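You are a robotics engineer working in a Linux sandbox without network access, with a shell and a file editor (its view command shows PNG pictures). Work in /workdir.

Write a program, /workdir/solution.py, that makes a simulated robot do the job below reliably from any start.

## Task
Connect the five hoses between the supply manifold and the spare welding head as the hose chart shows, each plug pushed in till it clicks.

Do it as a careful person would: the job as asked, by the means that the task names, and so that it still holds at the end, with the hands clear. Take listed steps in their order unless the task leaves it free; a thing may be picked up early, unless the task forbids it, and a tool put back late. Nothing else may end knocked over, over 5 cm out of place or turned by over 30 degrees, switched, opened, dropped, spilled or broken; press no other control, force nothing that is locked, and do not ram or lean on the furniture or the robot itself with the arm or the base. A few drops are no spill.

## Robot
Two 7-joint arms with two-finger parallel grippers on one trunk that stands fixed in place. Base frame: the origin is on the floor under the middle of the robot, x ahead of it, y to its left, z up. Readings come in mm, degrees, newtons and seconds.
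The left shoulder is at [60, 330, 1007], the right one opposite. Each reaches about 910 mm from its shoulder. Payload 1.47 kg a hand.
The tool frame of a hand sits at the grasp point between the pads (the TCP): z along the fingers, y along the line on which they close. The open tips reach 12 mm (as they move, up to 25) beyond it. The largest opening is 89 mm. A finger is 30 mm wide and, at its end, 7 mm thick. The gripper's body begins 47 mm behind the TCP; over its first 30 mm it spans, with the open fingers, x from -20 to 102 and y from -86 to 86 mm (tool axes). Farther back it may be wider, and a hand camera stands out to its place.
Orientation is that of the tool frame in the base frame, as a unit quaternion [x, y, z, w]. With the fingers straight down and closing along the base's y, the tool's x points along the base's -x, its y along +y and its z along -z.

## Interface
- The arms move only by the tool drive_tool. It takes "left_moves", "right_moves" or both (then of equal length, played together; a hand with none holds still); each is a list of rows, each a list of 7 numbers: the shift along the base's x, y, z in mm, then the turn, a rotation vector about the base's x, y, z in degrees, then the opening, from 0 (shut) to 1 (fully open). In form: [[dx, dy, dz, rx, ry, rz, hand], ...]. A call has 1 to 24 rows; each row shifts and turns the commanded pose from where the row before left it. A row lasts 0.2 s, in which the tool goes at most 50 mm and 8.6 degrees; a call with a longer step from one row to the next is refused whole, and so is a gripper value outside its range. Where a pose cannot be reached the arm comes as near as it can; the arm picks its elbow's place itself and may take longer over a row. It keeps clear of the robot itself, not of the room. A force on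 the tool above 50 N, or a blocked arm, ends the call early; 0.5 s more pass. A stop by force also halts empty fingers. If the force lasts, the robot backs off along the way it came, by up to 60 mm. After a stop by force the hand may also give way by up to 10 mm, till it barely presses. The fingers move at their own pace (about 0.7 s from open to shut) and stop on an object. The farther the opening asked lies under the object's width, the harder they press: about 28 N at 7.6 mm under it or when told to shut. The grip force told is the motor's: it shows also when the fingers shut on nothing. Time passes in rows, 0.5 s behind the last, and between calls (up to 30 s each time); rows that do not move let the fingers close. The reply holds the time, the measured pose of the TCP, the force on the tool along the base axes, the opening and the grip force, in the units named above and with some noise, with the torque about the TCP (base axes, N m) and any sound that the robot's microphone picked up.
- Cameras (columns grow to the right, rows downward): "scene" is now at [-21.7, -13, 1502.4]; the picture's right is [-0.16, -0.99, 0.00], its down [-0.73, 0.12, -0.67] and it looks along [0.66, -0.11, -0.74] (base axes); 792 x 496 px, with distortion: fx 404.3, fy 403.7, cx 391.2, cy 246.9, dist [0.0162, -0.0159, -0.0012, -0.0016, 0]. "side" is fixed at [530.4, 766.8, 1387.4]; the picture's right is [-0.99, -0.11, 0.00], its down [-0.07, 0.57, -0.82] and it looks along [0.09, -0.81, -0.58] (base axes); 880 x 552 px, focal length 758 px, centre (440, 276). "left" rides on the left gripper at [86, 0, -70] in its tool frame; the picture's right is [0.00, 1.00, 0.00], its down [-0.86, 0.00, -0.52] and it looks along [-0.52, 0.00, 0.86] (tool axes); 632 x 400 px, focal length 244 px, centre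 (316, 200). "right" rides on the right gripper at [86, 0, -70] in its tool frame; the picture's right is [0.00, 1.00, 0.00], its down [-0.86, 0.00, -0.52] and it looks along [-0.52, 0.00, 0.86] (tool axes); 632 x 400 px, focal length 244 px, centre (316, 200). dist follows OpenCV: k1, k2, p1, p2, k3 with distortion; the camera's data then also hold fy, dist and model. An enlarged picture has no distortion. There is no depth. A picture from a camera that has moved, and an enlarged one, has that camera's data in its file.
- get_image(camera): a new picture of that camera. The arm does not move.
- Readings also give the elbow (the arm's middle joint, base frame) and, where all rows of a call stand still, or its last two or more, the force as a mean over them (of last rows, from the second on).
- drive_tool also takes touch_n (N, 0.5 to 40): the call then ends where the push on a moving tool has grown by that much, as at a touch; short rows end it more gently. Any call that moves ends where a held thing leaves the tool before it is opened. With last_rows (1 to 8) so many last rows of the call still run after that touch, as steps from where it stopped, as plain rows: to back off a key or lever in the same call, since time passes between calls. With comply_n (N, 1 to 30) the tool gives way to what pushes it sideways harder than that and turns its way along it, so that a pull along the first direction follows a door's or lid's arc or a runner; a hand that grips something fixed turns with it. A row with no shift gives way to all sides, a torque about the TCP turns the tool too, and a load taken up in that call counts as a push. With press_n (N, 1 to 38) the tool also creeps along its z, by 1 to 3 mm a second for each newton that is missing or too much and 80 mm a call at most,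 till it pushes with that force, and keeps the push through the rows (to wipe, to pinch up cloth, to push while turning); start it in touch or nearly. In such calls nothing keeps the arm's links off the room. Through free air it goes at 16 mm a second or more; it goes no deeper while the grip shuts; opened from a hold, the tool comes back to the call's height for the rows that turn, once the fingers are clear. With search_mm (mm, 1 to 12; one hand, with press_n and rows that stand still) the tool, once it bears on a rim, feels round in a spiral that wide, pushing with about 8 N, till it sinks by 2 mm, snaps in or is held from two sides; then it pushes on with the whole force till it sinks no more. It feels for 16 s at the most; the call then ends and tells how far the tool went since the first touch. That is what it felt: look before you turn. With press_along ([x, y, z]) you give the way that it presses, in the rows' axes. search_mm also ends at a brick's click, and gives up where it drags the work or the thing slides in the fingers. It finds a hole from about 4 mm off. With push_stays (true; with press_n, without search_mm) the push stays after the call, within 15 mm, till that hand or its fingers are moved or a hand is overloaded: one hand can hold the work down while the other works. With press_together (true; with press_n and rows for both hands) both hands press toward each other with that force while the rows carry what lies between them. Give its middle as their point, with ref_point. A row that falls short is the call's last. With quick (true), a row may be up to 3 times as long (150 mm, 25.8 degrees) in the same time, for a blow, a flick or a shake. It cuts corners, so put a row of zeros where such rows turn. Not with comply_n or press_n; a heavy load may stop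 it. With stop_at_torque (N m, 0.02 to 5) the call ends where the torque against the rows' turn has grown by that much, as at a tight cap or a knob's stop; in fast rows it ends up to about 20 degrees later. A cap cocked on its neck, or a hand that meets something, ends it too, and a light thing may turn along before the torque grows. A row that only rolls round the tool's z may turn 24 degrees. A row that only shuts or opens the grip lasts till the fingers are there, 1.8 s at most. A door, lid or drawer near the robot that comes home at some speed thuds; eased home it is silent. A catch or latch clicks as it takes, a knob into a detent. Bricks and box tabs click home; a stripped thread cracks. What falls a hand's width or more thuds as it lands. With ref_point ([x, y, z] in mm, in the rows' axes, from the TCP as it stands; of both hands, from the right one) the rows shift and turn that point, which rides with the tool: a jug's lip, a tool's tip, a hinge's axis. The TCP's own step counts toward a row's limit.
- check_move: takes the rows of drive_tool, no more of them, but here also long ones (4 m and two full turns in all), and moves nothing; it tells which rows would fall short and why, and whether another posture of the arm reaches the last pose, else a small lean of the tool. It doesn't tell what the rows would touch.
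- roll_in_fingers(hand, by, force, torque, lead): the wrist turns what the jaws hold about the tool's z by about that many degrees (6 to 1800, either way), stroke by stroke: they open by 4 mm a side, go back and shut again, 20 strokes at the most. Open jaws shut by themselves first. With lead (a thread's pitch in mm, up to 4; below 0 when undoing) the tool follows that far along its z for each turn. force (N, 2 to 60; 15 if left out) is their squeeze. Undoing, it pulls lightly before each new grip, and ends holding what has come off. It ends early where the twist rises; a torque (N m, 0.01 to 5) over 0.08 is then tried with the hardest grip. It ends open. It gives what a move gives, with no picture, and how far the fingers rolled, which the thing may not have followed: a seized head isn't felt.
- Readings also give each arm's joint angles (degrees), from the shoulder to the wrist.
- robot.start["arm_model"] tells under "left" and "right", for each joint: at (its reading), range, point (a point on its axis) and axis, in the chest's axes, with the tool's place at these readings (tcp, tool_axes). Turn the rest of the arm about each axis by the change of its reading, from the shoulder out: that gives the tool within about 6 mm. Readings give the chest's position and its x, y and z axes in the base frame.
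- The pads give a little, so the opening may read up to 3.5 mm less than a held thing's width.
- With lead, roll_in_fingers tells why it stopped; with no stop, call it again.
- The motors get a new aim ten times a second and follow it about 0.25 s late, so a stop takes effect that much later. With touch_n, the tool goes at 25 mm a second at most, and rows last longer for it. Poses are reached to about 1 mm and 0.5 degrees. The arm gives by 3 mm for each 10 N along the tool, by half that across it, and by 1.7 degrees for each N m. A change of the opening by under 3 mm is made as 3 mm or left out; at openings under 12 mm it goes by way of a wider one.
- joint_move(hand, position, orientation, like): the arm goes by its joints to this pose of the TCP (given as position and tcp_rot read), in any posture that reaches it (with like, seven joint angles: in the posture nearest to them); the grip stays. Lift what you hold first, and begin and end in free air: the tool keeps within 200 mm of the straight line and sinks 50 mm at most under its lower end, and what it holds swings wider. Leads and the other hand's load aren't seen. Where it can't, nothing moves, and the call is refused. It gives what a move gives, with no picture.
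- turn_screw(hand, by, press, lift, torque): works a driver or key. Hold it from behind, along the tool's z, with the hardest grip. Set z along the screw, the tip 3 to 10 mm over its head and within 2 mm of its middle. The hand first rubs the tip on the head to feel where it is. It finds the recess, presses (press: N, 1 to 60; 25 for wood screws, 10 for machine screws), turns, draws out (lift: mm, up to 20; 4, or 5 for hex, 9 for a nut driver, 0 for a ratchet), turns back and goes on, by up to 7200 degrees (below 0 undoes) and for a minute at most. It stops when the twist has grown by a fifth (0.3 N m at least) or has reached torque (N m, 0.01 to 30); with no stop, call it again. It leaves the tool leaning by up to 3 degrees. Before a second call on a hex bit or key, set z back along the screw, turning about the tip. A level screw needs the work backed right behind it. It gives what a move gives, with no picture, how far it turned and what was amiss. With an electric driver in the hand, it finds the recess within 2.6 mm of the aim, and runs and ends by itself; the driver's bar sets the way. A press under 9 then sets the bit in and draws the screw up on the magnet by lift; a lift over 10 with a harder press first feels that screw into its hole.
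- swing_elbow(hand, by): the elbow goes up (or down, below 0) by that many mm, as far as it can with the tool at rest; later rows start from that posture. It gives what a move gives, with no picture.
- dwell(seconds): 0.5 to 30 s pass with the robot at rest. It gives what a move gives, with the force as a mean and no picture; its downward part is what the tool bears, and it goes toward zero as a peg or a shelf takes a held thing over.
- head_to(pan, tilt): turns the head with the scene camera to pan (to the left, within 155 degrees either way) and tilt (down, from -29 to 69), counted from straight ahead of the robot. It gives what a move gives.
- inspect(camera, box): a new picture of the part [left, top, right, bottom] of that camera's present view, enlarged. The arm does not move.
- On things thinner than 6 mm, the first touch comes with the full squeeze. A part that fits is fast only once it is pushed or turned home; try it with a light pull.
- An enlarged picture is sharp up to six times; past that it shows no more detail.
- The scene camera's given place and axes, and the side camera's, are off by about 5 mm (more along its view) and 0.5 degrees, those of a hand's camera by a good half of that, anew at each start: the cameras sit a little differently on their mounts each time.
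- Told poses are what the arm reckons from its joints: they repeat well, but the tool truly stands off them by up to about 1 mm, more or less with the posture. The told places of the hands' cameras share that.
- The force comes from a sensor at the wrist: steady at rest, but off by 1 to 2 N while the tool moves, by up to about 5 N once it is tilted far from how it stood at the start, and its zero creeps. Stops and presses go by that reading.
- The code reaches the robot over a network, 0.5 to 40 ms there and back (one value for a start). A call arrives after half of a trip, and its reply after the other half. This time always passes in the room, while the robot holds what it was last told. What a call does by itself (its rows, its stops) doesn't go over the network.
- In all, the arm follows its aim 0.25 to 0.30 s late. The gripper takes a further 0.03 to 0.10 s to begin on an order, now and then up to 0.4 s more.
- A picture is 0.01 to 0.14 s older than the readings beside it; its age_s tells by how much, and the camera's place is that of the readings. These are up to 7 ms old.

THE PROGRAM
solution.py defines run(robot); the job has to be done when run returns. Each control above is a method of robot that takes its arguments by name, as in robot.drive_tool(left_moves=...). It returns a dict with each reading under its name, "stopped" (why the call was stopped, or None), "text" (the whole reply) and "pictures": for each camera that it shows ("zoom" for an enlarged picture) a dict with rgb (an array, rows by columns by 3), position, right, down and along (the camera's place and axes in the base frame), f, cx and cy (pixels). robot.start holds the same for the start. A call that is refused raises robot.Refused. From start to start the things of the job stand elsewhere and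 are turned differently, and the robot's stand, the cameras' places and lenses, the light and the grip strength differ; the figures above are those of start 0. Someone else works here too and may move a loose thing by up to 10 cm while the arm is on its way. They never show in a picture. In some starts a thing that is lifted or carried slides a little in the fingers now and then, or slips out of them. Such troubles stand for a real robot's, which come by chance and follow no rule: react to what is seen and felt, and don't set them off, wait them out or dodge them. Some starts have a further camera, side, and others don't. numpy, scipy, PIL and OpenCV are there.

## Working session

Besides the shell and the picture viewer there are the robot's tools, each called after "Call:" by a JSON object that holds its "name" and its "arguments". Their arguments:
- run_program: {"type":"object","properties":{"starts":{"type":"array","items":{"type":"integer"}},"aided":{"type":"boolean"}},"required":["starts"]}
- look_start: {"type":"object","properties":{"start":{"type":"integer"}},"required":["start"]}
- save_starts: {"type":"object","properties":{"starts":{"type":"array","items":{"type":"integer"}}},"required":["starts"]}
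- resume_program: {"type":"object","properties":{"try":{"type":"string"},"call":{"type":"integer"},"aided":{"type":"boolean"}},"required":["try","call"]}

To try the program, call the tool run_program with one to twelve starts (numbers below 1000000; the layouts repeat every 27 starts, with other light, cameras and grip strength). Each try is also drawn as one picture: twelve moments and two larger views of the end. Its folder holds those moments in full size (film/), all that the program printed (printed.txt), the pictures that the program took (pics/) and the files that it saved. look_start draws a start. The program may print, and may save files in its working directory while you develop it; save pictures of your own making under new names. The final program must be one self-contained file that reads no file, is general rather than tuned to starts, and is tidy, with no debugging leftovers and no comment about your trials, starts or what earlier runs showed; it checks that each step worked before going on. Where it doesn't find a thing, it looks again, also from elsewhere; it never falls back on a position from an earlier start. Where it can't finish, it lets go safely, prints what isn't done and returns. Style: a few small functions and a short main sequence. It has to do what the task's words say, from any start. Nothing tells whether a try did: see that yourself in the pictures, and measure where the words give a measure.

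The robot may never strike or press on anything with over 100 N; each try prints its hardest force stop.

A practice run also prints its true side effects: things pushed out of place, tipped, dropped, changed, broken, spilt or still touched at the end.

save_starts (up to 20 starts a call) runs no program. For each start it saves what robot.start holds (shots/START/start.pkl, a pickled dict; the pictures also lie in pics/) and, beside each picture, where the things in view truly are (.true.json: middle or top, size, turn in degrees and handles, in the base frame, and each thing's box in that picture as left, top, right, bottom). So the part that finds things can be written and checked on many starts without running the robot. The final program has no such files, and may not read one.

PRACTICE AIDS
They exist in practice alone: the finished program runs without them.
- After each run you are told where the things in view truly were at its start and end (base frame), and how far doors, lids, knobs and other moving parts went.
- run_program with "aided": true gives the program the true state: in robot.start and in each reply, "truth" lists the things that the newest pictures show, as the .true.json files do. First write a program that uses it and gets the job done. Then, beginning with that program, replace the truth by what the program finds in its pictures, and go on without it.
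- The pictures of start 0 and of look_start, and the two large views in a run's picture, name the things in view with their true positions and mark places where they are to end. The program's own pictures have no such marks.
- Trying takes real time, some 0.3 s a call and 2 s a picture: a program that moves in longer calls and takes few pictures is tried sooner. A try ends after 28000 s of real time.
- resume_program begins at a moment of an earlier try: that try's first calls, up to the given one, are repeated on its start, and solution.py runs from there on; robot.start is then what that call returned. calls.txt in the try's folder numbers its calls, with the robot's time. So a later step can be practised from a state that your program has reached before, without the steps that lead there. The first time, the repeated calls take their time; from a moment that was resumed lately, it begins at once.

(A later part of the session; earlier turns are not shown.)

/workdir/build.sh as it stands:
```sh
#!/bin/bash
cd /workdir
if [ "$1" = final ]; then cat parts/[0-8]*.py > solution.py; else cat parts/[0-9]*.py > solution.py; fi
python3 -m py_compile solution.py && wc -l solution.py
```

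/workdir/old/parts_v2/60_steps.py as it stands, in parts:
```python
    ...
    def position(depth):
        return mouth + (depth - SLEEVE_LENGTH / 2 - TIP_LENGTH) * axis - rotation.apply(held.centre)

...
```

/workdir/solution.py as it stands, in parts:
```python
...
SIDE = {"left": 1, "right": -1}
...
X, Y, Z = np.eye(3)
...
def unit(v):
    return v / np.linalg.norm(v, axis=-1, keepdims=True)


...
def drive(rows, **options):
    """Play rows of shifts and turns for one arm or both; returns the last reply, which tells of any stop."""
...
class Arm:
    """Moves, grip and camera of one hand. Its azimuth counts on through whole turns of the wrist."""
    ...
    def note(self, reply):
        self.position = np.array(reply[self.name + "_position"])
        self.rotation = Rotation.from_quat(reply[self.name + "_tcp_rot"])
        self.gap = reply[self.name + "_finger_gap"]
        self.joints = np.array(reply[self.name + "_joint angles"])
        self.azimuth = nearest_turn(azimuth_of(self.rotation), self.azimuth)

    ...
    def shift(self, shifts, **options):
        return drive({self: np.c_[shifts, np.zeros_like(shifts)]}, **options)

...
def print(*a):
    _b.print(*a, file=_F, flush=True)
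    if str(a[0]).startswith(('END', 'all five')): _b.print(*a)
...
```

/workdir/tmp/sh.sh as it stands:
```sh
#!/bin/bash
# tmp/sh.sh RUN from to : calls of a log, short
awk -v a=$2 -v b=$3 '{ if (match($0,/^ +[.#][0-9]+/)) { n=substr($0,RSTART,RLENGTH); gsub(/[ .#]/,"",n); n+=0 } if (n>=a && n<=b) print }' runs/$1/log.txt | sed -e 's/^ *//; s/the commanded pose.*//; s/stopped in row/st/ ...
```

```bash
cd /workdir && tmp/sh.sh 028_start5 111 119; cat > tmp/expbase.py <<'EOF'

def _state(robot, arm, tag, r=None, colour='blue'):
    t = robot.get_image(camera=arm.name)
    T = [(x['centre'], x.get('tilt'), x.get('turn')) for x in t['truth'] if x['name'] == colour + ' hose plug' and abs(x['centre'][1] - arm.position[1]) < 30]
    r = r or t
    _b.print(tag, r[arm.name + '_position'], r[arm.name + '_contact_force'], r[arm.name + '_ft_torque'], r[arm.name + '_finger_gap'], 'SNAP' if 'snap' in r['text'] else '', T)
def _arm(robot, name):
    a = Arm.__new__(Arm); a.robot, a.name, a.side, a.opening, a.azimuth, a.camera_error = robot, name, SIDE[name], 0, 0, np.zeros(3); a.note(robot.start); return a
EOF
cat > tmp/exp4.py <<'EOF'
def run(robot):
    arm = _arm(robot, 'left'); _state(robot, arm, 'start')
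    robot.inspect(camera='left', box=[256, 180, 376, 300])
    tip = [28, 0, -20]
    for name, ax in (('pitch', 4), ('yaw', 5)):
        for d in (1, -1, -1, 1):
            rows = np.zeros((6, 6)); rows[:4, ax] = d
            r = drive({arm: rows}, press_n=28, press_along=unit(X + 0.2 * Z).tolist(), ref_point=tip)
            _state(robot, arm, f'{name}{d}', r)
            if 'snap' in r['text']: return
    r = drive({arm: np.zeros((10, 6))}, press_n=38, press_along=X.tolist()); _state(robot, arm, 'P38', r)
    r = drive({arm: np.zeros((5, 6))}, press_n=1, press_along=X.tolist()); _state(robot, arm, 'P1', r)
    for i in range(3):
        r = arm.shift(np.tile(-0.7 * X, (3, 1))); _state(robot, arm, 'back', r)
    r = drive({arm: np.zeros((15, 6))}, press_n=30, press_along=unit(X + 0.3 * Z).tolist()); _state(robot, arm, 'P30', r)
EOF
./build.sh; cat tmp/expbase.py tmp/exp4.py >> solution.py
```

```text
.111 t294 l n4 d[ 4.6 0.4 -38.4] T7 -> [667.4,268.6,819.4] F[0,-0.1,-0.2] gap13.9 
.111 t294 r n4 d[ 4.6 -0.5 -39.1] T7 -> [666.5,-64.7,815.2] F[0.2,0,-0.1] gap13.6 
.112 inspect left p29 [('b',[683,-64,799],89),('b',[684,268,800],91),('r',[718,-112,797],92)]
#112 t294 fit_sleeve -> Plug([676.4 268.2 796.6] yaw-0.4 pitch-0.1 1.00) ERR [-1.6 0.2 -3.4] tilt 91
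#112 t294 recheck_plug -> Plug([ 4. 0.3 24.2] yaw0 pitch12.3 1.00) 
.113 t295 l n4 d[15.4 -0.4 1. ] -> [683.3,267.8,821] F[-0.3,0,-0.4] gap13.9 
.114 t296 l n2 d[ 3.5 0.4 -0.6] -> [686,268.6,820.8] F[-0.3,0.3,0] gap13.9 
.115 t298 l n14 d[14. -0.1 0. ] T9 -> [687.5,268.1,820.5] F[-0.8,0.1,-0.1] gap13.9 ['st 6 (left hand): TOUCH; 
.116 t305 l n2 d[0. 0. 0.] P12 -> [695.4,268.9,816.3] F[-0.6,-0.2,-0.9] gap13.9 ['the left tool went since the first touch: [7.7,1,-4.2]','st 2 (left hand): it sank and bears again,or is hel
.117 t307 l n10 d[0. 0. 0.] P30 -> [699.5,269,816.5] F[-32.6,0.4,5.1] gap13.9 
.118 t309 l n5 d[0. 0. 0.] P1 -> [699,269,816] F[-2.3,-0.2,-1.4] gap13.9 
#118 t309 push_home -> False 
.119 t310 l n1 d[0. 0. 0.] -> [700.4,268.8,817.5] F[0,0.2,0.1] gap24.8 
1007 solution.py
```

Call:
{"name": "resume_program", "arguments": {"try": "028_start5", "call": 118, "aided": true}}

```text
start 5: the program crashed; ended at 309 s after 1 calls; force stops 0; side effects: blue hose a is still touched; blue hose b is still touched; picture: runs/029_start5/film.png
truly, at the start (base frame, mm): blue hose middle [701.0, 283.0, 744.0]; blue hose plug middle [688.0, 116.0, 747.0], turned -135.0 degrees; blue hose plug middle [645.0, 132.0, 747.0], turned 166.0 degrees; red hose middle [696.0, -224.0, 744.0]; red hose plug middle [647.0, -81.0, 747.0], turned -155.0 degrees; red hose plug middle [687.0, -58.0, 747.0], turned -179.0 degrees; green hose middle [512.0, 243.0, 743.0]; green hose plug middle [568.0, 88.0, 747.0], turned 12.0 degrees; green hose plug middle [523.0, 78.0, 747.0], turned 12.0 degrees; yellow hose middle [584.0, -223.0, 744.0]; yellow hose plug middle [543.0, -64.0, 747.0], turned 46.0 degrees; yellow hose plug middle [589.0, -59.0, 747.0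], turned 149.0 degrees; white hose middle [722.0, -491.0, 744.0]; white hose plug middle [573.0, -421.0, 747.0], turned 84.0 degrees; white hose plug middle [598.0, -382.0, 747.0], turned -160.0 degrees
truly, at the end (base frame, mm): blue hose middle [568.0, 104.0, 779.0]; blue hose plug middle [683.0, -64.0, 799.0], turned 89.0 degrees; blue hose plug middle [713.0, 268.0, 797.0], turned -60.0 degrees; red hose middle [588.0, 61.0, 782.0]; red hose plug middle [718.0, -112.0, 797.0], turned 72.0 degrees; red hose plug middle [718.0, 220.0, 798.0], turned -89.0 degrees; green hose middle [512.0, 243.0, 743.0]; green hose plug middle [568.0, 88.0, 747.0], turned 12.0 degrees; green hose plug middle [523.0, 78.0, 747.0], turned 12.0 degrees; yellow hose middle [585.0, -223.0, 744.0]; yellow hose plug middle [543.0, -64.0, 747.0], turned 9.0 degrees; yellow hose plug middle [590.0, -58.0, 747.0], turned 41.0 degrees; white hose middle [722.0, -491.0, 744.0]; white hose plug middle [573.0, -421.0, 747.0], turned 84.0 degrees; white hose plug middle [598.0, -382.0, 747.0], turned -160.0 degrees; hose chart middle [1055.0, 62.0, 873.0], turned -93.0 degrees
Traceback (most recent call last):
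  File "solution.py", line 1017, in run
    arm = _arm(robot, 'left'); _state(robot, arm, 'start')
                               ~~~~~~^^^^^^^^^^^^^^^^^^^^^
  File "solution.py", line 1013, in _state
    _b.print(tag, r[arm.name + '_position'], r[arm.name + '_contact_force'], r[arm.name + '_ft_torque'], r[arm.name + '_finger_gap'], 'SNAP' if 'snap' in r['text'] else '', T)
                  ~^^^^^^^^^^^^^^^^^^^^^^^^
KeyError: 'left_position'
```

```bash
cd /workdir && sed -i 's/    r = r or t/    r = r or robot.start/' tmp/expbase.py && ./build.sh; cat tmp/expbase.py tmp/exp4.py >> solution.py
```

```text
1007 solution.py
```

Call:
{"name": "resume_program", "arguments": {"try": "028_start5", "call": 118, "aided": true}}

```text
start 5: the program ran to its end; ended at 311 s after 4 calls; force stops 0; side effects: blue hose a is still touched; blue hose b is still touched; picture: runs/030_start5/film.png
truly, at the start (base frame, mm): blue hose middle [701.0, 283.0, 744.0]; blue hose plug middle [688.0, 116.0, 747.0], turned -135.0 degrees; blue hose plug middle [645.0, 132.0, 747.0], turned 166.0 degrees; red hose middle [696.0, -224.0, 744.0]; red hose plug middle [647.0, -81.0, 747.0], turned -155.0 degrees; red hose plug middle [687.0, -58.0, 747.0], turned -179.0 degrees; green hose middle [512.0, 243.0, 743.0]; green hose plug middle [568.0, 88.0, 747.0], turned 12.0 degrees; green hose plug middle [523.0, 78.0, 747.0], turned 12.0 degrees; yellow hose middle [584.0, -223.0, 744.0]; yellow hose plug middle [543.0, -64.0, 747.0], turned 46.0 degrees; yellow hose plug middle [589.0, -59.0, 747.0], turned 149.0 degrees; white hose middle [722.0, -491.0, 744.0]; white hose plug middle [573.0, -421.0, 747.0], turned 84.0 degrees; white hose plug middle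 [598.0, -382.0, 747.0], turned -160.0 degrees
truly, at the end (base frame, mm): blue hose middle [570.0, 105.0, 784.0]; blue hose plug middle [683.0, -64.0, 800.0], turned 89.0 degrees; blue hose plug middle [718.0, 268.0, 798.0], turned -92.0 degrees; red hose middle [588.0, 61.0, 783.0]; red hose plug middle [718.0, -112.0, 797.0], turned 72.0 degrees; red hose plug middle [718.0, 220.0, 798.0], turned -89.0 degrees; green hose middle [512.0, 243.0, 743.0]; green hose plug middle [568.0, 88.0, 747.0], turned 12.0 degrees; green hose plug middle [523.0, 78.0, 747.0], turned 12.0 degrees; yellow hose middle [585.0, -223.0, 744.0]; yellow hose plug middle [543.0, -64.0, 747.0], turned 9.0 degrees; yellow hose plug middle [590.0, -58.0, 747.0], turned 41.0 degrees; white hose middle [722.0, -491.0, 744.0]; white hose plug middle [573.0, -421.0, 747.0], turned 84.0 degrees; white hose plug middle [598.0, -382.0, 747.0], turned -160.0 degrees; hose chart middle [1055.0, 62.0, 873.0], turned -93.0 degrees
start [698.9, 268.7, 816.2] [-2.3, -0.2, -1.4] [-0.05, 0.26, -0.03] 13.9  [([713.0, 268.0, 797.0], 95, None)]
pitch1 [706.2, 269.0, 818.4] [-31.2, 0.3, 4.5] [-0.04, 0.44, 0.0] 13.9 SNAP [([718.0, 268.0, 798.0], 90, None)]
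```

```bash
cd /workdir && grep -h 'fit_ports\|camera_error' runs/028_start10/log.txt | cut -c1-100; grep -B1 -A5 'inspect' runs/028_start10/log.txt | grep -A5 -B1 'inspect' | grep 'seat_gap\|inspect' | tail -32 | grep -B1 seat_gap | awk '{ if ($0 ~ /inspect/) printf "\n%s %s %s %s:", $1,$2,$3,$4; else printf " %.1f", $NF }'; echo; for s in 0 1 2 4 5 7 8 10 13 17 19 21; do echo -n "$s: "; grep -h 'fit_ports' runs/028_start$s/log.txt | head -2 | sed 's/.*Block(//' | tr -s ' ' | tr '\n' ' '; grep seat_gap runs/028_start$s/log.txt | awk '$NF<3.5 && $NF!="None"{printf " %.1f",$NF}' | cut -c1-70; echo; done | grep -v '^$'
```

```text
  #10 t17 camera_error -> [-2.   -0.75 -0.25] 
  #14 t20 fit_ports -> Block([727.95 222.39 794.34] yaw 0.84) 
  #18 t26 camera_error -> [-0.25  0.75  6.25] 
  #22 t29 fit_ports -> Block([ 725.   -161.69  798.7 ] yaw -0.29) 
  #24 t34 fit_ports -> Block([717.31 221.8  798.28] yaw 0.58) 
  #24 t34 fit_ports -> Block([ 718.05 -157.96  801.18] yaw 0.59) 

.370 inspect left p80: 1.4 2.4 0.8 3.0 2.6
.393 inspect left p81: 2.0 2.6 1.6 3.0 2.6
0: [725.25 220.24 796.34] yaw -0.13)  [ 725.25 -160.71 798.19] yaw -0.11)   -0.0 1.0 0.2 0.4 0.6 -0.0 1.0 -0.2 -0.2 -0.2
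1: [726.36 219.82 799.41] yaw -0.44)  [ 724.03 -159.43 798.67] yaw 0.35)  
2: [725.38 220.77 796.77] yaw -0.00)  [ 725.63 -161.3 797.37] yaw -0.01)  
4: [725.84 219.16 795.17] yaw -0.15)  [ 725.74 -158.91 796.69] yaw 0.57)   3.0 0.8 1.4 1.2 1.2 0.8 0.8 0.8 0.8 0.6 0.8 -0.4 -0.0 -0.0 0.2 0.2 0.
5: [725.54 219.65 797.61] yaw -0.40)  [ 725.32 -161.05 797.19] yaw -0.32)   0.4 -0.2 -0.0 0.4 -0.4 -0.2 0.4 -0.2 -0.0 0.2 0.6 -0.4 0.0 0.4 -0.6 0
7: [724.03 219.41 797.92] yaw -0.09)  [ 725.46 -161.19 796.83] yaw -0.76)   -0.0 1.0 0.2 0.2 0.4 0.8 1.2 0.2 -0.4 -0.8
8: [724.84 217.95 797.95] yaw -0.28)  [ 726.59 -160.65 797.68] yaw -0.01)   -0.6 -0.2 -0.2 -0.2 -0.8 -0.4 -0.4 -0.6 -0.6 -0.4 -0.4 -0.4 0.4 0.6 0
10: [727.95 222.39 794.34] yaw 0.84)  [ 725. -161.69 798.7 ] yaw -0.29)   1.4 2.4 0.8 3.0 2.6 2.0 2.6 1.6 3.0 2.6
13: [725.93 220.06 796.29] yaw 0.11)  [ 725. -159.8 796.05] yaw 0.37)   0.6 1.4 0.6 1.2 1.0 -0.0 -0.4 -0.2 -0.2 -0.2 -0.4 -0.4 -0.2 -0.4 -0.8
17: [725.66 220.46 798.29] yaw 0.17)  [ 725.69 -160.9 798.32] yaw -0.05)   2.4 -0.4
19: [725.28 220. 796.85] yaw 0.10)  [ 724.56 -159.69 796.47] yaw -0.07)  
21: [725.79 220.89 798.07] yaw -0.26)  [ 724.32 -159.58 796.44] yaw 0.08)   0.2 -0.2 -0.2 -0.2 0.0 0.6 -0.2 -0.2 -0.0 -0.0
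```

```bash
cd /workdir && for s in 0 1 5 7 13 19 21; do echo "== $s"; grep -B3 'did not arrive' runs/028_start$s/log.txt | grep -v '^--\|setback' | sed -e 's/^ *//; s/the commanded pose.*//; s/stopped in row/st/; s/\.0\b//g; s/, /,/g; s/  */ /g; s/ q\[[^]]*\]//' | cut -c1-150; done
```

```text
== 0
.196 t508 r n3 d[ 0. 0. 25.] T7 -> [626.1,-35.3,792.1] F[0.3,-0.7,-0.3] gap5.3 
.197 t512 r n8 d[-16.1 -0.4 77.9] T7 -> [610.5,-36.2,869.6] F[0.1,-0.6,-1.5] gap5.3 
.198 t519 r n24 d[ -0.5 57.3 230.4] T7 -> [611,-2.5,1004.5] F[2.4,0.1,-5.2] gap5.3 ['st 15 (right hand): TOUCH; 
== 1
.39 t66 l n24 d[ -0.3 -159.7 178.1] T7 -> [610.9,-22.6,1047.3] F[0.4,0.2,-0.8] gap14.1 
.40 t69 l n7 d[ -0.1 -46.6 52. ] T7 -> [610.4,-70.3,1099.9] F[0.7,0.3,-0.8] gap14.1 
.41 t79 l n24 d[ -0.2 67.9 227.8] T7 -> [612.4,-6.1,1313.3] F[1.9,1.2,-6.4] gap14.1 ['st 24 (left hand): TOUCH; 
== 5
.164 t399 r n24 d[ 0.2 -0.1 -49.1] T4 -> [593.3,-75.8,767.7] F[-0.1,0.2,0.6] gap24.8 ['st 22 (right hand): TOUCH; 
.165 t400 r n1 d[0. 0. 0.] -> [593.4,-76,767.9] F[0.4,-0.3,0.7] gap13.9 
.166 t401 r n3 d[ 0. 0. 25.] T7 -> [592.7,-75.7,792.2] F[0.1,0,-0.2] gap0 ['st 3 (right hand): the held thing left the tool; 
== 7
.289 t737 l n3 d[ 0. 0. 25.] T7 -> [561.8,135.5,789.8] F[-1.1,-1.4,-0.7] gap5.3 
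.290 t740 l n9 d[18.2 -0.2 80.2] T7 -> [579.8,134.9,870.1] F[-0.5,-0.6,-0.9] gap5.3 
.291 t744 l n24 d[ 27.9 101.6 212.2] T7 -> [590,167.9,934.7] F[2.1,0.2,-5.7] gap5.3 ['st 9 (left hand): TOUCH; 
== 13
.242 t628 l n3 d[ 0. 0. 25.] T7 -> [543.1,65.5,794.4] F[0,0.9,-0.1] gap14 
.243 t632 l n9 d[36.9 -0.1 75.6] T7 -> [579.3,65.7,870] F[-0.6,0.9,-0.4] gap14 
.244 t637 l n24 d[ 23. -160. 172.5] T7 -> [589.5,9.3,932.5] F[0.7,3.6,-2.1] gap14 ['st 10 (left hand): TOUCH; 
== 19
.39 t69 l n24 d[ 0. -158.9 172.6] T7 -> [610.1,29.8,1043.2] F[0.2,0,-0.2] gap14 
.40 t73 l n8 d[ 0. -53. 57.6] T7 -> [610.1,-22.9,1100.7] F[0,-0.1,-0.3] gap14 
.41 t83 l n24 d[ -0.1 39.7 233.2] T7 -> [610.8,15.2,1317.6] F[1,0.8,-6] gap14 ['st 24 (left hand): TOUCH; 
.174 t477 r n3 d[ 0. 0. 25.] T7 -> [633.8,-27.4,790] F[-0.1,-0.4,-0.3] gap5.7 
.175 t481 r n9 d[-23.8 -0.7 80. ] T7 -> [610.1,-28.2,870.9] F[-0.1,-0.3,-0.3] gap5.7 
.176 t485 r n24 d[ -0.1 161.2 177.4] T7 -> [611.4,24.1,929.9] F[0.4,-3.3,-2.1] gap5.7 ['st 10 (right hand): TOUCH; 
== 21
.40 t75 l n8 d[ -0.2 -52.6 57.4] T7 -> [610.7,-153,1101] F[0.3,-0.7,-0.3] gap14 
.41 t85 l n24 d[ -0.4 110.3 210.9] T7 -> [611.7,-42.6,1311.4] F[0.5,-0.6,-2.2] gap14 
.42 t86 l n18 d[ -0.3 82.7 158.1] T7 -> [612.2,-34.6,1324.6] F[1.7,-0.8,-6.9] gap14 ['st 3 (left hand): TOUCH; 
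.173 t448 l n3 d[ 0. 0. 25.] T7 -> [553.5,-37.1,792.9] F[0.3,0.5,-0.2] gap13.6 
.174 t452 l n9 d[26.5 -0.4 77.1] T7 -> [579.4,-37.1,870.2] F[0.1,0.4,-0.8] gap13.6 
.175 t460 l n24 d[ 24.5 148.6 183.8] T7 -> [597.2,71.9,1002] F[1,0.7,-4.4] gap13.6 ['st 19 (left hand): TOUCH; 
```

```bash
cd /workdir && ./build.sh && wc -l parts/*.py && cat parts/10_base.py parts/20_ports.py
```

```text
1007 solution.py
  224 parts/10_base.py
   66 parts/20_ports.py
   89 parts/30_plugs.py
  125 parts/40_arm.py
  102 parts/50_cell.py
  342 parts/60_steps.py
   59 parts/90_dev.py
 1007 total
"""Connect the five hoses between the welding head and the supply manifold.

One hand takes a hose off the table and hoists it, the other takes the plug that hangs at its far end. Each hand then
feels its plug into the port on its own side and pushes till it clicks. Last, all ports are checked from above.
Lengths are in mm and angles in degrees, in the base frame unless said otherwise.
"""
from collections import namedtuple
from contextlib import suppress
from itertools import product

import cv2
import numpy as np
from scipy import ndimage
from scipy.optimize import least_squares
from scipy.spatial.transform import Rotation

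# The left hand serves the welding head, the right hand the manifold. Ports are listed from left to right.
PORT_LABELS = {"left": ["NOZZLE", "COOL IN", "COOL OUT", "PURGE", "CROSS JET"],
               "right": ["WATER OUT", "WATER BACK", "ARGON", "JET AIR", "DRY AIR"]}
CHART = {"blue": {"left": "COOL IN", "right": "WATER OUT"},
         "red": {"left": "COOL OUT", "right": "WATER BACK"},
         "green": {"left": "NOZZLE", "right": "ARGON"},
         "yellow": {"left": "CROSS JET", "right": "JET AIR"},
         "white": {"left": "PURGE", "right": "DRY AIR"}}
SIDE = {"left": 1, "right": -1}
SHOULDER = {"left": np.array([60, 330, 1007]), "right": np.array([60, -330, 1007])}

TABLE_Z = 740
TABLE_BROWN = np.array([95.0, 68.0, 54.0])
PORT_Z = TABLE_Z + 58
PORT_STEPS = 48 * np.arange(2, -3, -1)
HOSE_WIDTH, SLEEVE_WIDTH, SLEEVE_LENGTH, TIP_LENGTH = 6, 14, 28, 14
X, Y, Z = np.eye(3)

# Boxes round the solid parts of each block, from the mouth of its middle port: (inward, left, up).
SOLIDS = {"left": [((8, -131, -40), (82, 131, 42)), ((10, 131, -38), (80, 220, 38)), ((22, -186, -26), (68, -131, 24))],
          "right": [((8, -135, -40), (100, 135, 42))]}

# Grids of points on the fingers, the knuckles and the camera of a hand, from its fingertips, in the tool's axes.
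HAND_OUTLINE = [([-16, 0, 16], range(-45, 46, 15), [-50]), ([-25, 0, 34], range(-63, 64, 21), [-65, -90]),
                ([55, 80, 108], [-20, 20], [-80])]

FULL_OPEN, GRIP_OPEN = 89, 25
FINGER_WIDTH, FINGER_REACH = 30, 25  # the latter of the nearly shut fingertips beyond the TCP
WRIST_BEHIND, WRIST_ASIDE, ARM_LENGTH = 247, 76, 635  # the wrist from the TCP, and at most from the shoulder
CAMERA_MOUNT = np.array([86.0, 0.0, -70.0])
REST_POSTURE = [-20, -32, -6, 140, -3, 71, -25]
TILTS = (12, 0, 25)  # of the fingers on a level plug: the first is the best, the last reaches farthest

HOIST_X, HOIST_Z, HANGING_Z = 610, 1470, 950  # the TCP that holds a hose up, and about where its far plug then hangs
SEATED_GAP = 1.5  # the most that shows between a sleeve and its port once the plug has clicked

HOSE_GRIP_COST, REDO_COST, SWAP_COST = 6, 12, 1
RANK = {"blue": 0, "red": 0, "yellow": 0, "green": 1, "white": 2}  # long spans stand in the air, so they go on last
MAX_TRIES = 24

Block = namedtuple("Block", "mouths axis")  # of the five ports, and the way into them
Plug = namedtuple("Plug", "centre axis score")  # middle of the sleeve, direction of the tip
Spot = namedtuple("Spot", "cost colour hand tips rotation plug", defaults=[None])  # no plug for a grip on the hose


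class Setback(Exception):
    """A step did not work; the hands let go and the job goes on from a new look."""


# ---------------------------------------------------------------- geometry

def unit(v):
    return v / np.linalg.norm(v, axis=-1, keepdims=True)


def dot(a, b):
    return (a * b).sum(-1, keepdims=True)


def turn(axis, degrees):
    return Rotation.from_rotvec(axis * degrees, degrees=True)


def heading(degrees):
    a = np.radians(degrees)
    return np.stack([np.cos(a), np.sin(a), 0 * a], -1)


def bearing(v):
    return np.degrees(np.arctan2(v[..., 1], v[..., 0]))


def directions(angles):
    """Unit vectors for pairs of dip and bearing."""
    return Rotation.from_euler("yz", angles.reshape(-1, 2), degrees=True).apply(X)


def nearest_turn(degrees, to):
    return degrees + 360 * round((to - degrees) / 360)


def grid(*ranges):
    return np.stack(np.meshgrid(*ranges, indexing="ij"), -1).astype(float)


def level_patch(centre, half_x, half_y, step=2):
    return centre + grid(np.arange(-half_x, half_x + 1, step), np.arange(-half_y, half_y + 1, step), [0])[:, :, 0]


def around(centre, axis, offsets, normal=Z):
    """Points at (along, across) offsets from each centre, in the plane of its axis square to the normal."""
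    across = unit(np.cross(normal, axis))
    offsets = np.reshape(offsets, (-1, 2))
    return centre[..., None, :] + axis[..., None, :] * offsets[:, :1] + across[..., None, :] * offsets[:, 1:]


def tool(azimuth=0, tilt=0, roll=0):
    """Fingers down with the hand camera towards the azimuth; tilt swings the fingertips that way too."""
    return turn(Z, azimuth) * turn(X, roll) * turn(Y, -tilt) * turn(X, 180)


def azimuth_of(rotation):
    return bearing(rotation.apply(Y)) + 90


def sleeve_grip(plug, tilt):
    """Place of the fingertips and turn of the tool on a lying plug; the front of the sleeve stays free."""
    azimuth, half = bearing(plug.axis), FINGER_WIDTH / 2 * heading(tilt)
    return plug.centre + (10 - half[0]) * heading(azimuth) + (half[1] - SLEEVE_WIDTH / 2) * Z, tool(azimuth, tilt)


def hanging_grip(plug, way):
    """The same on a hanging plug, with the fingers coming along a level way and not from below."""
    frame = Rotation.align_vectors([plug.axis, way], [X, -Z], weights=[np.inf, 1])[0]
    rotation = frame * tool(0, np.clip(np.degrees(np.arcsin(plug.axis @ way)), TILTS[0], 40))
    return plug.centre + frame.apply([8.5, 0, -3]) - FINGER_WIDTH / 2 * rotation.apply(X), rotation


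def tcp(tips, rotation):
    return tips - FINGER_REACH * rotation.apply(Z)


def reach_cost(hand, position, rotation):
    """Grows as the arm has to stretch for this pose of the TCP, without bound where it cannot."""
    fingers = rotation.apply(Z)
    wrist = position - WRIST_BEHIND * fingers - SHOULDER[hand]
    stretch = np.hypot(wrist @ fingers, np.linalg.norm(np.cross(wrist, fingers)) - WRIST_ASIDE)
    return max(0, 2 + (stretch - ARM_LENGTH) / 30) if stretch < ARM_LENGTH else np.inf


def wrist_azimuth(hand, position, rotation):
    """The azimuth of a pose as the wrist reaches it, and how far that is from the middle of the wrist's range."""
    middle = bearing(position - SHOULDER[hand]) - 22 * SIDE[hand]
    azimuth = nearest_turn(azimuth_of(rotation), middle)
    return azimuth, abs(azimuth - middle)


def port_pose(mouth, axis, held):
    """The pose that puts the tip of a held plug at a port's mouth."""
    upright = tool(bearing(axis))
    rotation = Rotation.align_vectors([axis], [upright.apply(held.axis)])[0] * upright
    return mouth - (SLEEVE_LENGTH / 2 + TIP_LENGTH) * axis - rotation.apply(held.centre), rotation


def to_tool(plug, position, rotation):
    return plug._replace(centre=rotation.inv().apply(plug.centre - position), axis=rotation.inv().apply(plug.axis))


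def to_base(plug, position, rotation):
    return plug._replace(centre=position + rotation.apply(plug.centre), axis=rotation.apply(plug.axis))


# ---------------------------------------------------------------- pictures

def ramp(value, low, high):
    return np.clip((value - low) / (high - low), 0, 1)


def colour_layers(raw, balance, spread):
    """How much each pixel looks like each hose, any hose, bare metal and the table.

    Colours fade where they are overexposed, so they spread by some pixels into glare.
    """
    rgb = raw * balance
    r, g, b = np.moveaxis(rgb, -1, 0)
    low, high = rgb.min(-1), rgb.max(-1)
    grey = ramp(b / (r + 10), 0.64, 0.78) * ramp(low / (high + 10), 0.55, 0.7)
    layers = {"blue": ramp((b - np.maximum(r, g)) / (b + 25), 0.1, 0.28),
              "green": ramp((g - np.maximum(r, b)) / (g + 25), 0.0, 0.18),
              "red": ramp((r - g - 1.5 * abs(g - b)) / (r + 25), 0.15, 0.36),
              "yellow": ramp((g - b - 1.5 * abs(r - g)) / (r + 25), 0.06, 0.24)}
    pale_yellow = ramp(raw[..., :2].min(-1), 232, 246) * ramp(raw[..., 1] - raw[..., 2], 4, 14)
    layers["yellow"] = np.maximum(layers["yellow"], pale_yellow * ndimage.maximum_filter(layers["yellow"], spread))
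    for colour, channel in (("yellow", 1), ("blue", 2)):
        layers[colour] = np.maximum(layers[colour], ramp(raw[..., channel], 235, 248) * ndimage.grey_closing(layers[colour], spread))
    layers["white"] = grey * ramp(low, 65, 100) * (1 - layers["yellow"])
    hose = np.maximum.reduce(list(layers.values()))
    return {**layers, "hose": hose, "metal": grey * ramp(low, 35, 60),
            "table": ramp((r - b) / (r + 25), 0.12, 0.22) * (1 - hose)}


class Picture:
    """A picture whose layers are read at points in space."""

    def __init__(self, data, shift=0):
        self.origin = np.array(data["position"]) + shift
        self.axes = np.array([data["right"], data["down"], data["along"]])
        self.f, self.middle = data["f"], np.array([data["cx"], data["cy"]]) - 0.5
        rgb = cv2.GaussianBlur(np.asarray(data["rgb"], np.float32), (0, 0), 0.7)
        self.layers = dict(zip("rgb", np.moveaxis(rgb, -1, 0)))
        table = grid(np.arange(480, 760, 5), np.arange(-520, 520, 5), [TABLE_Z])
        seen = np.stack([self.read(channel, table) for channel in "rgb"], -1).reshape(-1, 3)
        brown = seen[(seen[:, 0] > 1.25 * seen[:, 2] + 8) & (seen[:, 1] < 1.8 * seen[:, 2])]
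        balance = TABLE_BROWN / np.median(brown, 0) if len(brown) > 20 else 1
        self.layers.update(colour_layers(rgb, np.float32(balance), int(12 * self.f / (self.origin[2] - TABLE_Z))))

    def pixel(self, points):
        local = (points - self.origin) @ self.axes.T
        return self.middle + self.f * local[..., :2] / np.maximum(local[..., 2:], 1e-3)

    def box(self, points):
        """The part of the picture that holds these points."""
        pixels = np.clip(self.pixel(points).reshape(-1, 2), 0, self.layers["r"].shape[::-1])
        return [int(value) for value in (*pixels.min(0), *pixels.max(0))]

    def read(self, layer, points):
        columns, rows = np.moveaxis(self.pixel(points), -1, 0)
        return ndimage.map_coordinates(self.layers[layer], [rows, columns], order=1)


def camera_error(picture, position, rotation, gap):
    """How far the hand camera sits from its told place (tool axes), from the outline of the open fingers."""
    inner, outer = gap / 2, gap / 2 + 7.5
    edges = [((15, y, 12), X) for y in np.linspace(inner + 2.5, outer - 1.5, 8)]
    edges += [((x, inner, 10.5), -Y) for x in np.linspace(-12, 12, 8)]
    edges += [((15, outer, z), Y) for z in np.linspace(-6, 9, 8)]
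    points, outward = (np.concatenate([part, np.multiply(part, [1, -1, 1])]) for part in zip(*edges))
    best = np.zeros(3)
    for step in (1.0, 0.25):
        errors = best + grid(*[np.arange(-9, 10) * step] * 3).reshape(-1, 3)
        inside, outside = (position + rotation.apply(points + side * outward) - rotation.apply(errors)[:, None]
                           for side in (-0.7 * step, 0.7 * step))
        contrast = np.log((picture.read("r", outside) + 10) / (picture.read("r", inside) + 10))
        best = errors[np.argmax(np.tanh(2 * contrast).sum(1))]
    return best


def find_row(pictures, side):
    """The rough middle of a row of five blue collars on one side of the table, or None."""
    points = grid(np.arange(600, 880, 1.5), side * np.arange(-130, 480, 1.5), [PORT_Z])[:, :, 0]
    blue, table = (np.max([picture.read(layer, points) for picture in pictures], 0) for layer in ("blue", "table"))
    spots = np.minimum(ndimage.gaussian_filter(blue, 2.5), 0.6) - ndimage.uniform_filter(blue, (5, 31))
    spots = ndimage.maximum_filter(spots - ndimage.uniform_filter(table, (9, 31)), 3)
    rows = sum(np.roll(spots, round(step / 1.5), 1) for step in PORT_STEPS) * (side * points[..., 1] > 0)
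    return points.reshape(-1, 3)[rows.argmax()] if rows.max() > 0.7 else None


def bore_likeness(picture, places):
    """How much each place looks like a port's mouth: a dark bore in a bright rim in a blue collar."""
    circle = heading(np.arange(0, 360, 20.0))[:, [2, 0, 1]]
    places = places[..., None, :]
    rim, bore, core = (picture.read("b", places + radius * circle) for radius in (5.0, 3.5, 1.5))
    contrast = np.tanh(np.log((rim + 20) / ((bore + core) / 2 + 20))).mean(-1)
    return contrast * ramp(picture.read("blue", places + 7 * circle).mean(-1), 0.1, 0.5)


def find_bores(picture, rough):
    """Lines of sight (port index, origin, direction) to the bores of the row near a rough middle."""
    rows = level_patch(rough, 36, 20, 1).reshape(-1, 1, 3) + PORT_STEPS[:, None] * Y
    row = rows[np.clip(bore_likeness(picture, rows), 0, 1).sum(1).argmax()]
    for index, place in enumerate(row):
        for step in (0.5, 0.08):
            places = place + grid([0], *[np.arange(-10, 11) * step] * 2).reshape(-1, 3)
            likeness = bore_likeness(picture, places)
            place = places[likeness.argmax()]
        if likeness.max() > 0.3:
            yield index, picture.origin, unit(place - picture.origin)


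def fit_ports(pictures, rough):
    """The block whose row of ports lies near a rough place, or None if too few bores are clear."""
    sights = [sight for picture in pictures for sight in find_bores(picture, rough)]
    if len({k for k, _, _ in sights}) < 3:
        return None
    index, origins, rays = (np.array(column) for column in zip(*sights))

    def mouths(row):
        return row[:3] + PORT_STEPS[:, None] * heading(row[3] + 90)

    def misses(row):
        return np.cross(mouths(row)[index] - origins, rays).ravel()

    fit = least_squares(misses, [*rough, 0], loss="cauchy", f_scale=0.4)
    return Block(mouths(fit.x), heading(fit.x[3]))
```

```bash
cd /workdir && cat parts/30_plugs.py parts/40_arm.py
```

```text
def find_plugs(pictures, colour, points, axes, least=0.72):
    """Plugs of a colour on a grid of points (2 mm apart in each level) and along any of the axes, best first."""
    blob = np.min([ndimage.gaussian_filter(picture.read(colour, points), 2.2, axes=(0, 1)) for picture in pictures], 0)
    peaks = points[(blob > least) & (blob > ndimage.maximum_filter(blob, 5) - 0.03)
                   & (ndimage.uniform_filter(blob, 25, axes=(0, 1)) < 0.55)]
    peaks = peaks[::len(peaks) * len(axes) // 100000 + 1]
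    centres, axes = np.broadcast_arrays(peaks[:, None], axes)
    parts = [(colour, [-11, -6, 0, 6, 11], [-5.5, -5, 0, 5, 5.5], 0.6), (colour, [-8, 0, 8], [-10.5, 10.5], -0.35),
             ("metal", [19, 22, 25], [0], 0.15), ("metal", [-18], [0], 0.1), (colour, [-20, 20], [-7.5, 7.5], -0.25),
             (colour, [-27, -32, -37], [-1.5, 1.5], 0.2), (colour, [33, 38], [-1.5, 1.5], -0.2)]
    scores = np.mean([sum(weight * picture.read(layer, around(centres, axes, grid(along, across), picture.origin - centres)).mean(-1)
                          for layer, along, across, weight in parts) for picture in pictures], 0)
    plugs = []
    while scores.size and scores.max() > least:
        i, j = np.unravel_index(scores.argmax(), scores.shape)
        plugs.append(Plug(centres[i, j], axes[i, j], scores[i, j]))
        scores[np.linalg.norm(peaks - peaks[i], axis=1) < 12] = 0
    return plugs


def fit_sleeve(pictures, colour, plug, gripped=False):
    """The plug moved till its sleeve fits the outline in the pictures; the score is the share of edges that agree.

    Fingers leave only the sleeve's front and its two rims in sight, so a gripped plug is shifted but not turned.
    """
    sides = [(along, 7.03 * side, 0, 0, side) for along in np.linspace(10 if gripped else -11, 12.5, 7) for side in (1, -1)]
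    rims = [(13.85 * end, across * side, np.sqrt(6.4 ** 2 - across ** 2), end, 0)
            for end, across in ((1, 5.2), (1, 5.7), (-1, 5.3), (-1, 2), (-1, 0.7)) for side in (1, -1)]
    along, aside, height, end, side = np.array(sides + rims).T[..., None]
    origins = np.array([picture.origin for picture in pictures])[:, None]
    centre, axis = plug.centre, plug.axis
    for reach, layers in ((6, [colour]), (3, [colour]), (1.2, "rgb"), (0.6, "rgb"), (0.6, "rgb")):
        across = unit(np.cross(origins - centre, axis))
        facing = np.sign(dot(origins - centre, axis))  # the tip or the hose hides the middle of the nearer rim
        points, outward = centre + facing * along * axis + aside * across, facing * end * axis + side * across
        points = points + height * np.sign(dot(points - origins, outward)) * np.cross(axis, across)
        steps = np.arange(-reach, reach, 0.02)
        lines = points[:, :, None] + steps[:, None] * outward[:, :, None]
        profiles = [[picture.read(layer, line) for picture, line in zip(pictures, lines)] for layer in layers]
        slopes = ndimage.gaussian_filter1d(profiles, 8 * reach, order=1, mode="nearest")
        shifts = steps[(np.linalg.norm(slopes, axis=0) if layers == "rgb" else -slopes[0]).argmax(-1), None]
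        rays = unit(points - origins)
        normals = outward - dot(outward, rays) * rays
        effect = np.concatenate([normals, facing * along / 14 * normals * (not gripped)], -1).reshape(-1, 6)
        wanted = (shifts * dot(outward, normals)).ravel()
        change = np.zeros(6)
        for strictness in range(8):
            weighted = effect.T / (1 + ((effect @ change - wanted) / reach * strictness) ** 2)
            change = np.linalg.solve(weighted @ effect + 0.01 * reach ** 2 * np.eye(6), weighted @ wanted)
        centre, axis = centre + change[:3], unit(axis + change[3:] / 14)
    return Plug(centre, axis, np.mean(abs(effect @ change - wanted) < 0.3))


def seat_gap(picture, colour, mouth, axis):
    """How far the plug in a port stands out from its seat, seen from above; None if the port is empty."""
    view = picture.origin - mouth
    backs = around(mouth - SLEEVE_LENGTH * axis, axis, grid(np.arange(-13, 3, 0.2), np.arange(-3, 3.1, 0.5)), view)
    body, inside, outside = (picture.read(colour, around(backs, axis, grid(along, [-5.7, 5.7]), view)).mean(-1)
                             for along in ([6, 11, 16, 21], [0.3, 0.7, 1.5, 3], [-0.3, -0.7, -1.5, -3]))
    scores = body * (inside - outside)
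    return (mouth - backs[scores.argmax()]) @ axis - SLEEVE_LENGTH if scores.max() > 0.3 else None


def find_hose(picture, colour, points):
    """Places on a grid of points (2 mm apart) where the hose lies free, each with its direction."""
    ridge = ndimage.gaussian_filter(picture.read(colour, points), 1.5)
    crest = (ridge == ndimage.maximum_filter(ridge, (1, 5))) | (ridge == ndimage.maximum_filter(ridge, (5, 1)))
    centres, ways = np.broadcast_arrays(points[crest & (ridge > 0.45) & (ridge < 0.95), None], heading(np.arange(0, 180, 7.5)))
    scores = (picture.read(colour, around(centres, ways, grid(np.arange(-12, 13, 4), [-2, 2]))).mean(-1)
              * picture.read("table", around(centres, ways, grid([-10, 0, 10], [-11, 11]))).mean(-1))
    pieces = np.flatnonzero(scores.max(1, initial=0) > 0.6)
    return [(centres[i, 0], ways[i, scores[i].argmax()]) for i in pieces[::len(pieces) // 60 + 1]]


def hose_pieces(pictures, colour, points):
    """Numbers for the unbroken lengths of a hose on a grid of points (2 mm apart), zero elsewhere."""
    labels = ndimage.label(np.max([picture.read(colour, points) for picture in pictures], 0) > 0.6)[0]
    long = [False] + [max(labels[box].shape) > 19 for box in ndimage.find_objects(labels)]
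    return labels * np.array(long)[labels]


def buried_hoses(pictures, colours, points):
    """Those of the hoses that lie under another, which shows as it cuts them into more pieces than they cut it."""
    pieces = {colour: hose_pieces(pictures, colour, points) for colour in colours}
    cuts = {(upper, lower): max(2, len(np.unique(pieces[lower][ndimage.maximum_filter(pieces[upper], 7) > 0])))
            for upper, lower in product(colours, repeat=2)}
    return {lower for upper, lower in cuts if cuts[upper, lower] > cuts[lower, upper]}


# ---------------------------------------------------------------- the arms

def drive(rows, **options):
    """Play rows of shifts and turns for one arm or both; returns the last reply, which tells of any stop."""
    robot, count = next((arm.robot, len(own)) for arm, own in rows.items())
    for first in range(0, count, 24):
        reply = robot.drive_tool(**{arm.name + "_moves": [[*row, arm.opening / FULL_OPEN] for row in own[first:first + 24].tolist()]
                                    for arm, own in rows.items()}, **options)
        for arm in rows:
            arm.note(reply)
        if reply["stopped"]:
            break
    return reply


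def move(poses, step=40, slack=6, **options):
    """Take one arm or both straight to their poses; a stop or a miss is a setback."""
    rows = {arm: arm.route(*pose, 20) for arm, pose in poses.items()}
    shift, swing = np.max([np.linalg.norm(own.reshape(-1, 2, 3), axis=2).max(0) for own in rows.values()], 0)
    count = int(20 * max(shift / step, swing / min(7, step / 2))) + 1
    reply = drive({arm: arm.route(*pose, count) for arm, pose in poses.items()}, **options)
    for arm, (position, _) in poses.items():
        if reply["stopped"] or np.linalg.norm(position - arm.position) > slack:
            raise Setback(f"the {arm.name} hand did not arrive ({reply['stopped'] or 'out of reach'})")


def carry(poses, slack=np.inf):
    """Move with a hose or a plug in the fingers, stopping where it catches."""
    move(poses, step=10, slack=slack, touch_n=7)
    for arm in poses:
        if arm.gap < 3:
            raise Setback(f"the hose slipped from the {arm.name} hand")


class Arm:
    """Moves, grip and camera of one hand. Its azimuth counts on through whole turns of the wrist."""

    def __init__(self, robot, name):
        self.robot, self.name, self.side = robot, name, SIDE[name]
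        self.opening, self.camera_error = FULL_OPEN, np.zeros(3)
        self.plug = None  # the plug in the fingers, in the tool's axes
        self.azimuth = self.side * robot.start[name + "_joint angles"][6]
        self.note(robot.start)
        self.first_view = Picture(robot.start["pictures"][name]), self.position, self.rotation

    def note(self, reply):
        self.position = np.array(reply[self.name + "_position"])
        self.rotation = Rotation.from_quat(reply[self.name + "_tcp_rot"])
        self.gap = reply[self.name + "_finger_gap"]
        self.joints = np.array(reply[self.name + "_joint angles"])
        self.azimuth = nearest_turn(azimuth_of(self.rotation), self.azimuth)

    def route(self, position, rotation, count):
        """So many rows that lead straight to a pose, the wrist turning the way that its range allows."""
        rotation = self.rotation if rotation is None else rotation
        azimuth = nearest_turn(azimuth_of(rotation), self.azimuth)
        if abs(azimuth - self.azimuth) > 50:
            azimuth = wrist_azimuth(self.name, position, rotation)[0]
        lean = turn(Z, -self.azimuth) * self.rotation
        swing = (turn(Z, -azimuth) * rotation * lean.inv()).as_rotvec(degrees=True)
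        parts = np.linspace(0, 1, count + 1)[:, None]
        poses = turn(Z, self.azimuth + parts * (azimuth - self.azimuth)) * turn(swing, parts) * lean
        return np.c_[np.tile((position - self.position) / count, (count, 1)), (poses[1:] * poses[:-1].inv()).as_rotvec(degrees=True)]

    def shift(self, shifts, **options):
        return drive({self: np.c_[shifts, np.zeros_like(shifts)]}, **options)

    def move(self, position, rotation=None, **options):
        move({self: (position, rotation)}, **options)

    def carry(self, position, rotation=None):
        carry({self: (position, rotation)})

    def grip(self, opening):
        self.opening, self.plug = opening, None
        self.shift(np.zeros((1, 3)))

    def hold(self, plug, colour):
        """Shut the fingers on the sleeve of a plug."""
        self.grip(0)
        if not 13.2 < self.gap < 15.5:
            raise Setback(f"the fingers closed to {self.gap} mm instead of on the {colour} plug")
        held = to_tool(plug, self.position, self.rotation)
        self.plug = Plug(held.centre * [1, 0, 1], unit(held.axis * [1, 0, 1]), held.score)

    def withdraw(self):
        """Open a little and back out along the fingers; if a hose catches on a knuckle, step aside from it."""
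        self.grip(max(GRIP_OPEN, self.opening))
        goal = self.position - 90 * self.rotation.apply(Z)
        for aside in (0, 40, -40):
            with suppress(Setback):
                self.move(goal + aside * self.rotation.apply(Y), step=10, slack=np.inf, touch_n=7)
                return
            with suppress(Setback):
                self.move(self.position + 10 * self.rotation.apply(Z), step=5, touch_n=7)

    def park(self):
        """Rise clear of the work and go where the head camera sees the whole table."""
        if self.position[2] < 890:
            self.move(np.r_[self.position[:2], 900], step=25, slack=np.inf)
        self.opening = FULL_OPEN
        self.move(np.array([340, 480 * self.side, 1000]), tool(), slack=np.inf)
        if abs(self.joints - REST_POSTURE).max() > 45:
            with suppress(self.robot.Refused):
                self.note(self.robot.joint_move(hand=self.name, position=self.position.tolist(),
                                                orientation=tool().as_quat().tolist(), like=REST_POSTURE))
                self.azimuth = 0

    def retire(self):
        if self.opening < FULL_OPEN:
            self.withdraw()
        with suppress(Setback):
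            self.park()

    def look(self, points=None):
        """A picture from the hand camera, enlarged round the points if there are any."""
        if points is None:
            data = self.robot.get_image(camera=self.name)["pictures"][self.name]
        else:
            picture, position, rotation = self.first_view
            box = picture.box(position + (rotation * self.rotation.inv()).apply(points.reshape(-1, 3) - self.position))
            data = self.robot.inspect(camera=self.name, box=box)["pictures"]["zoom"]
        return Picture(data, self.rotation.apply(self.camera_error))
```

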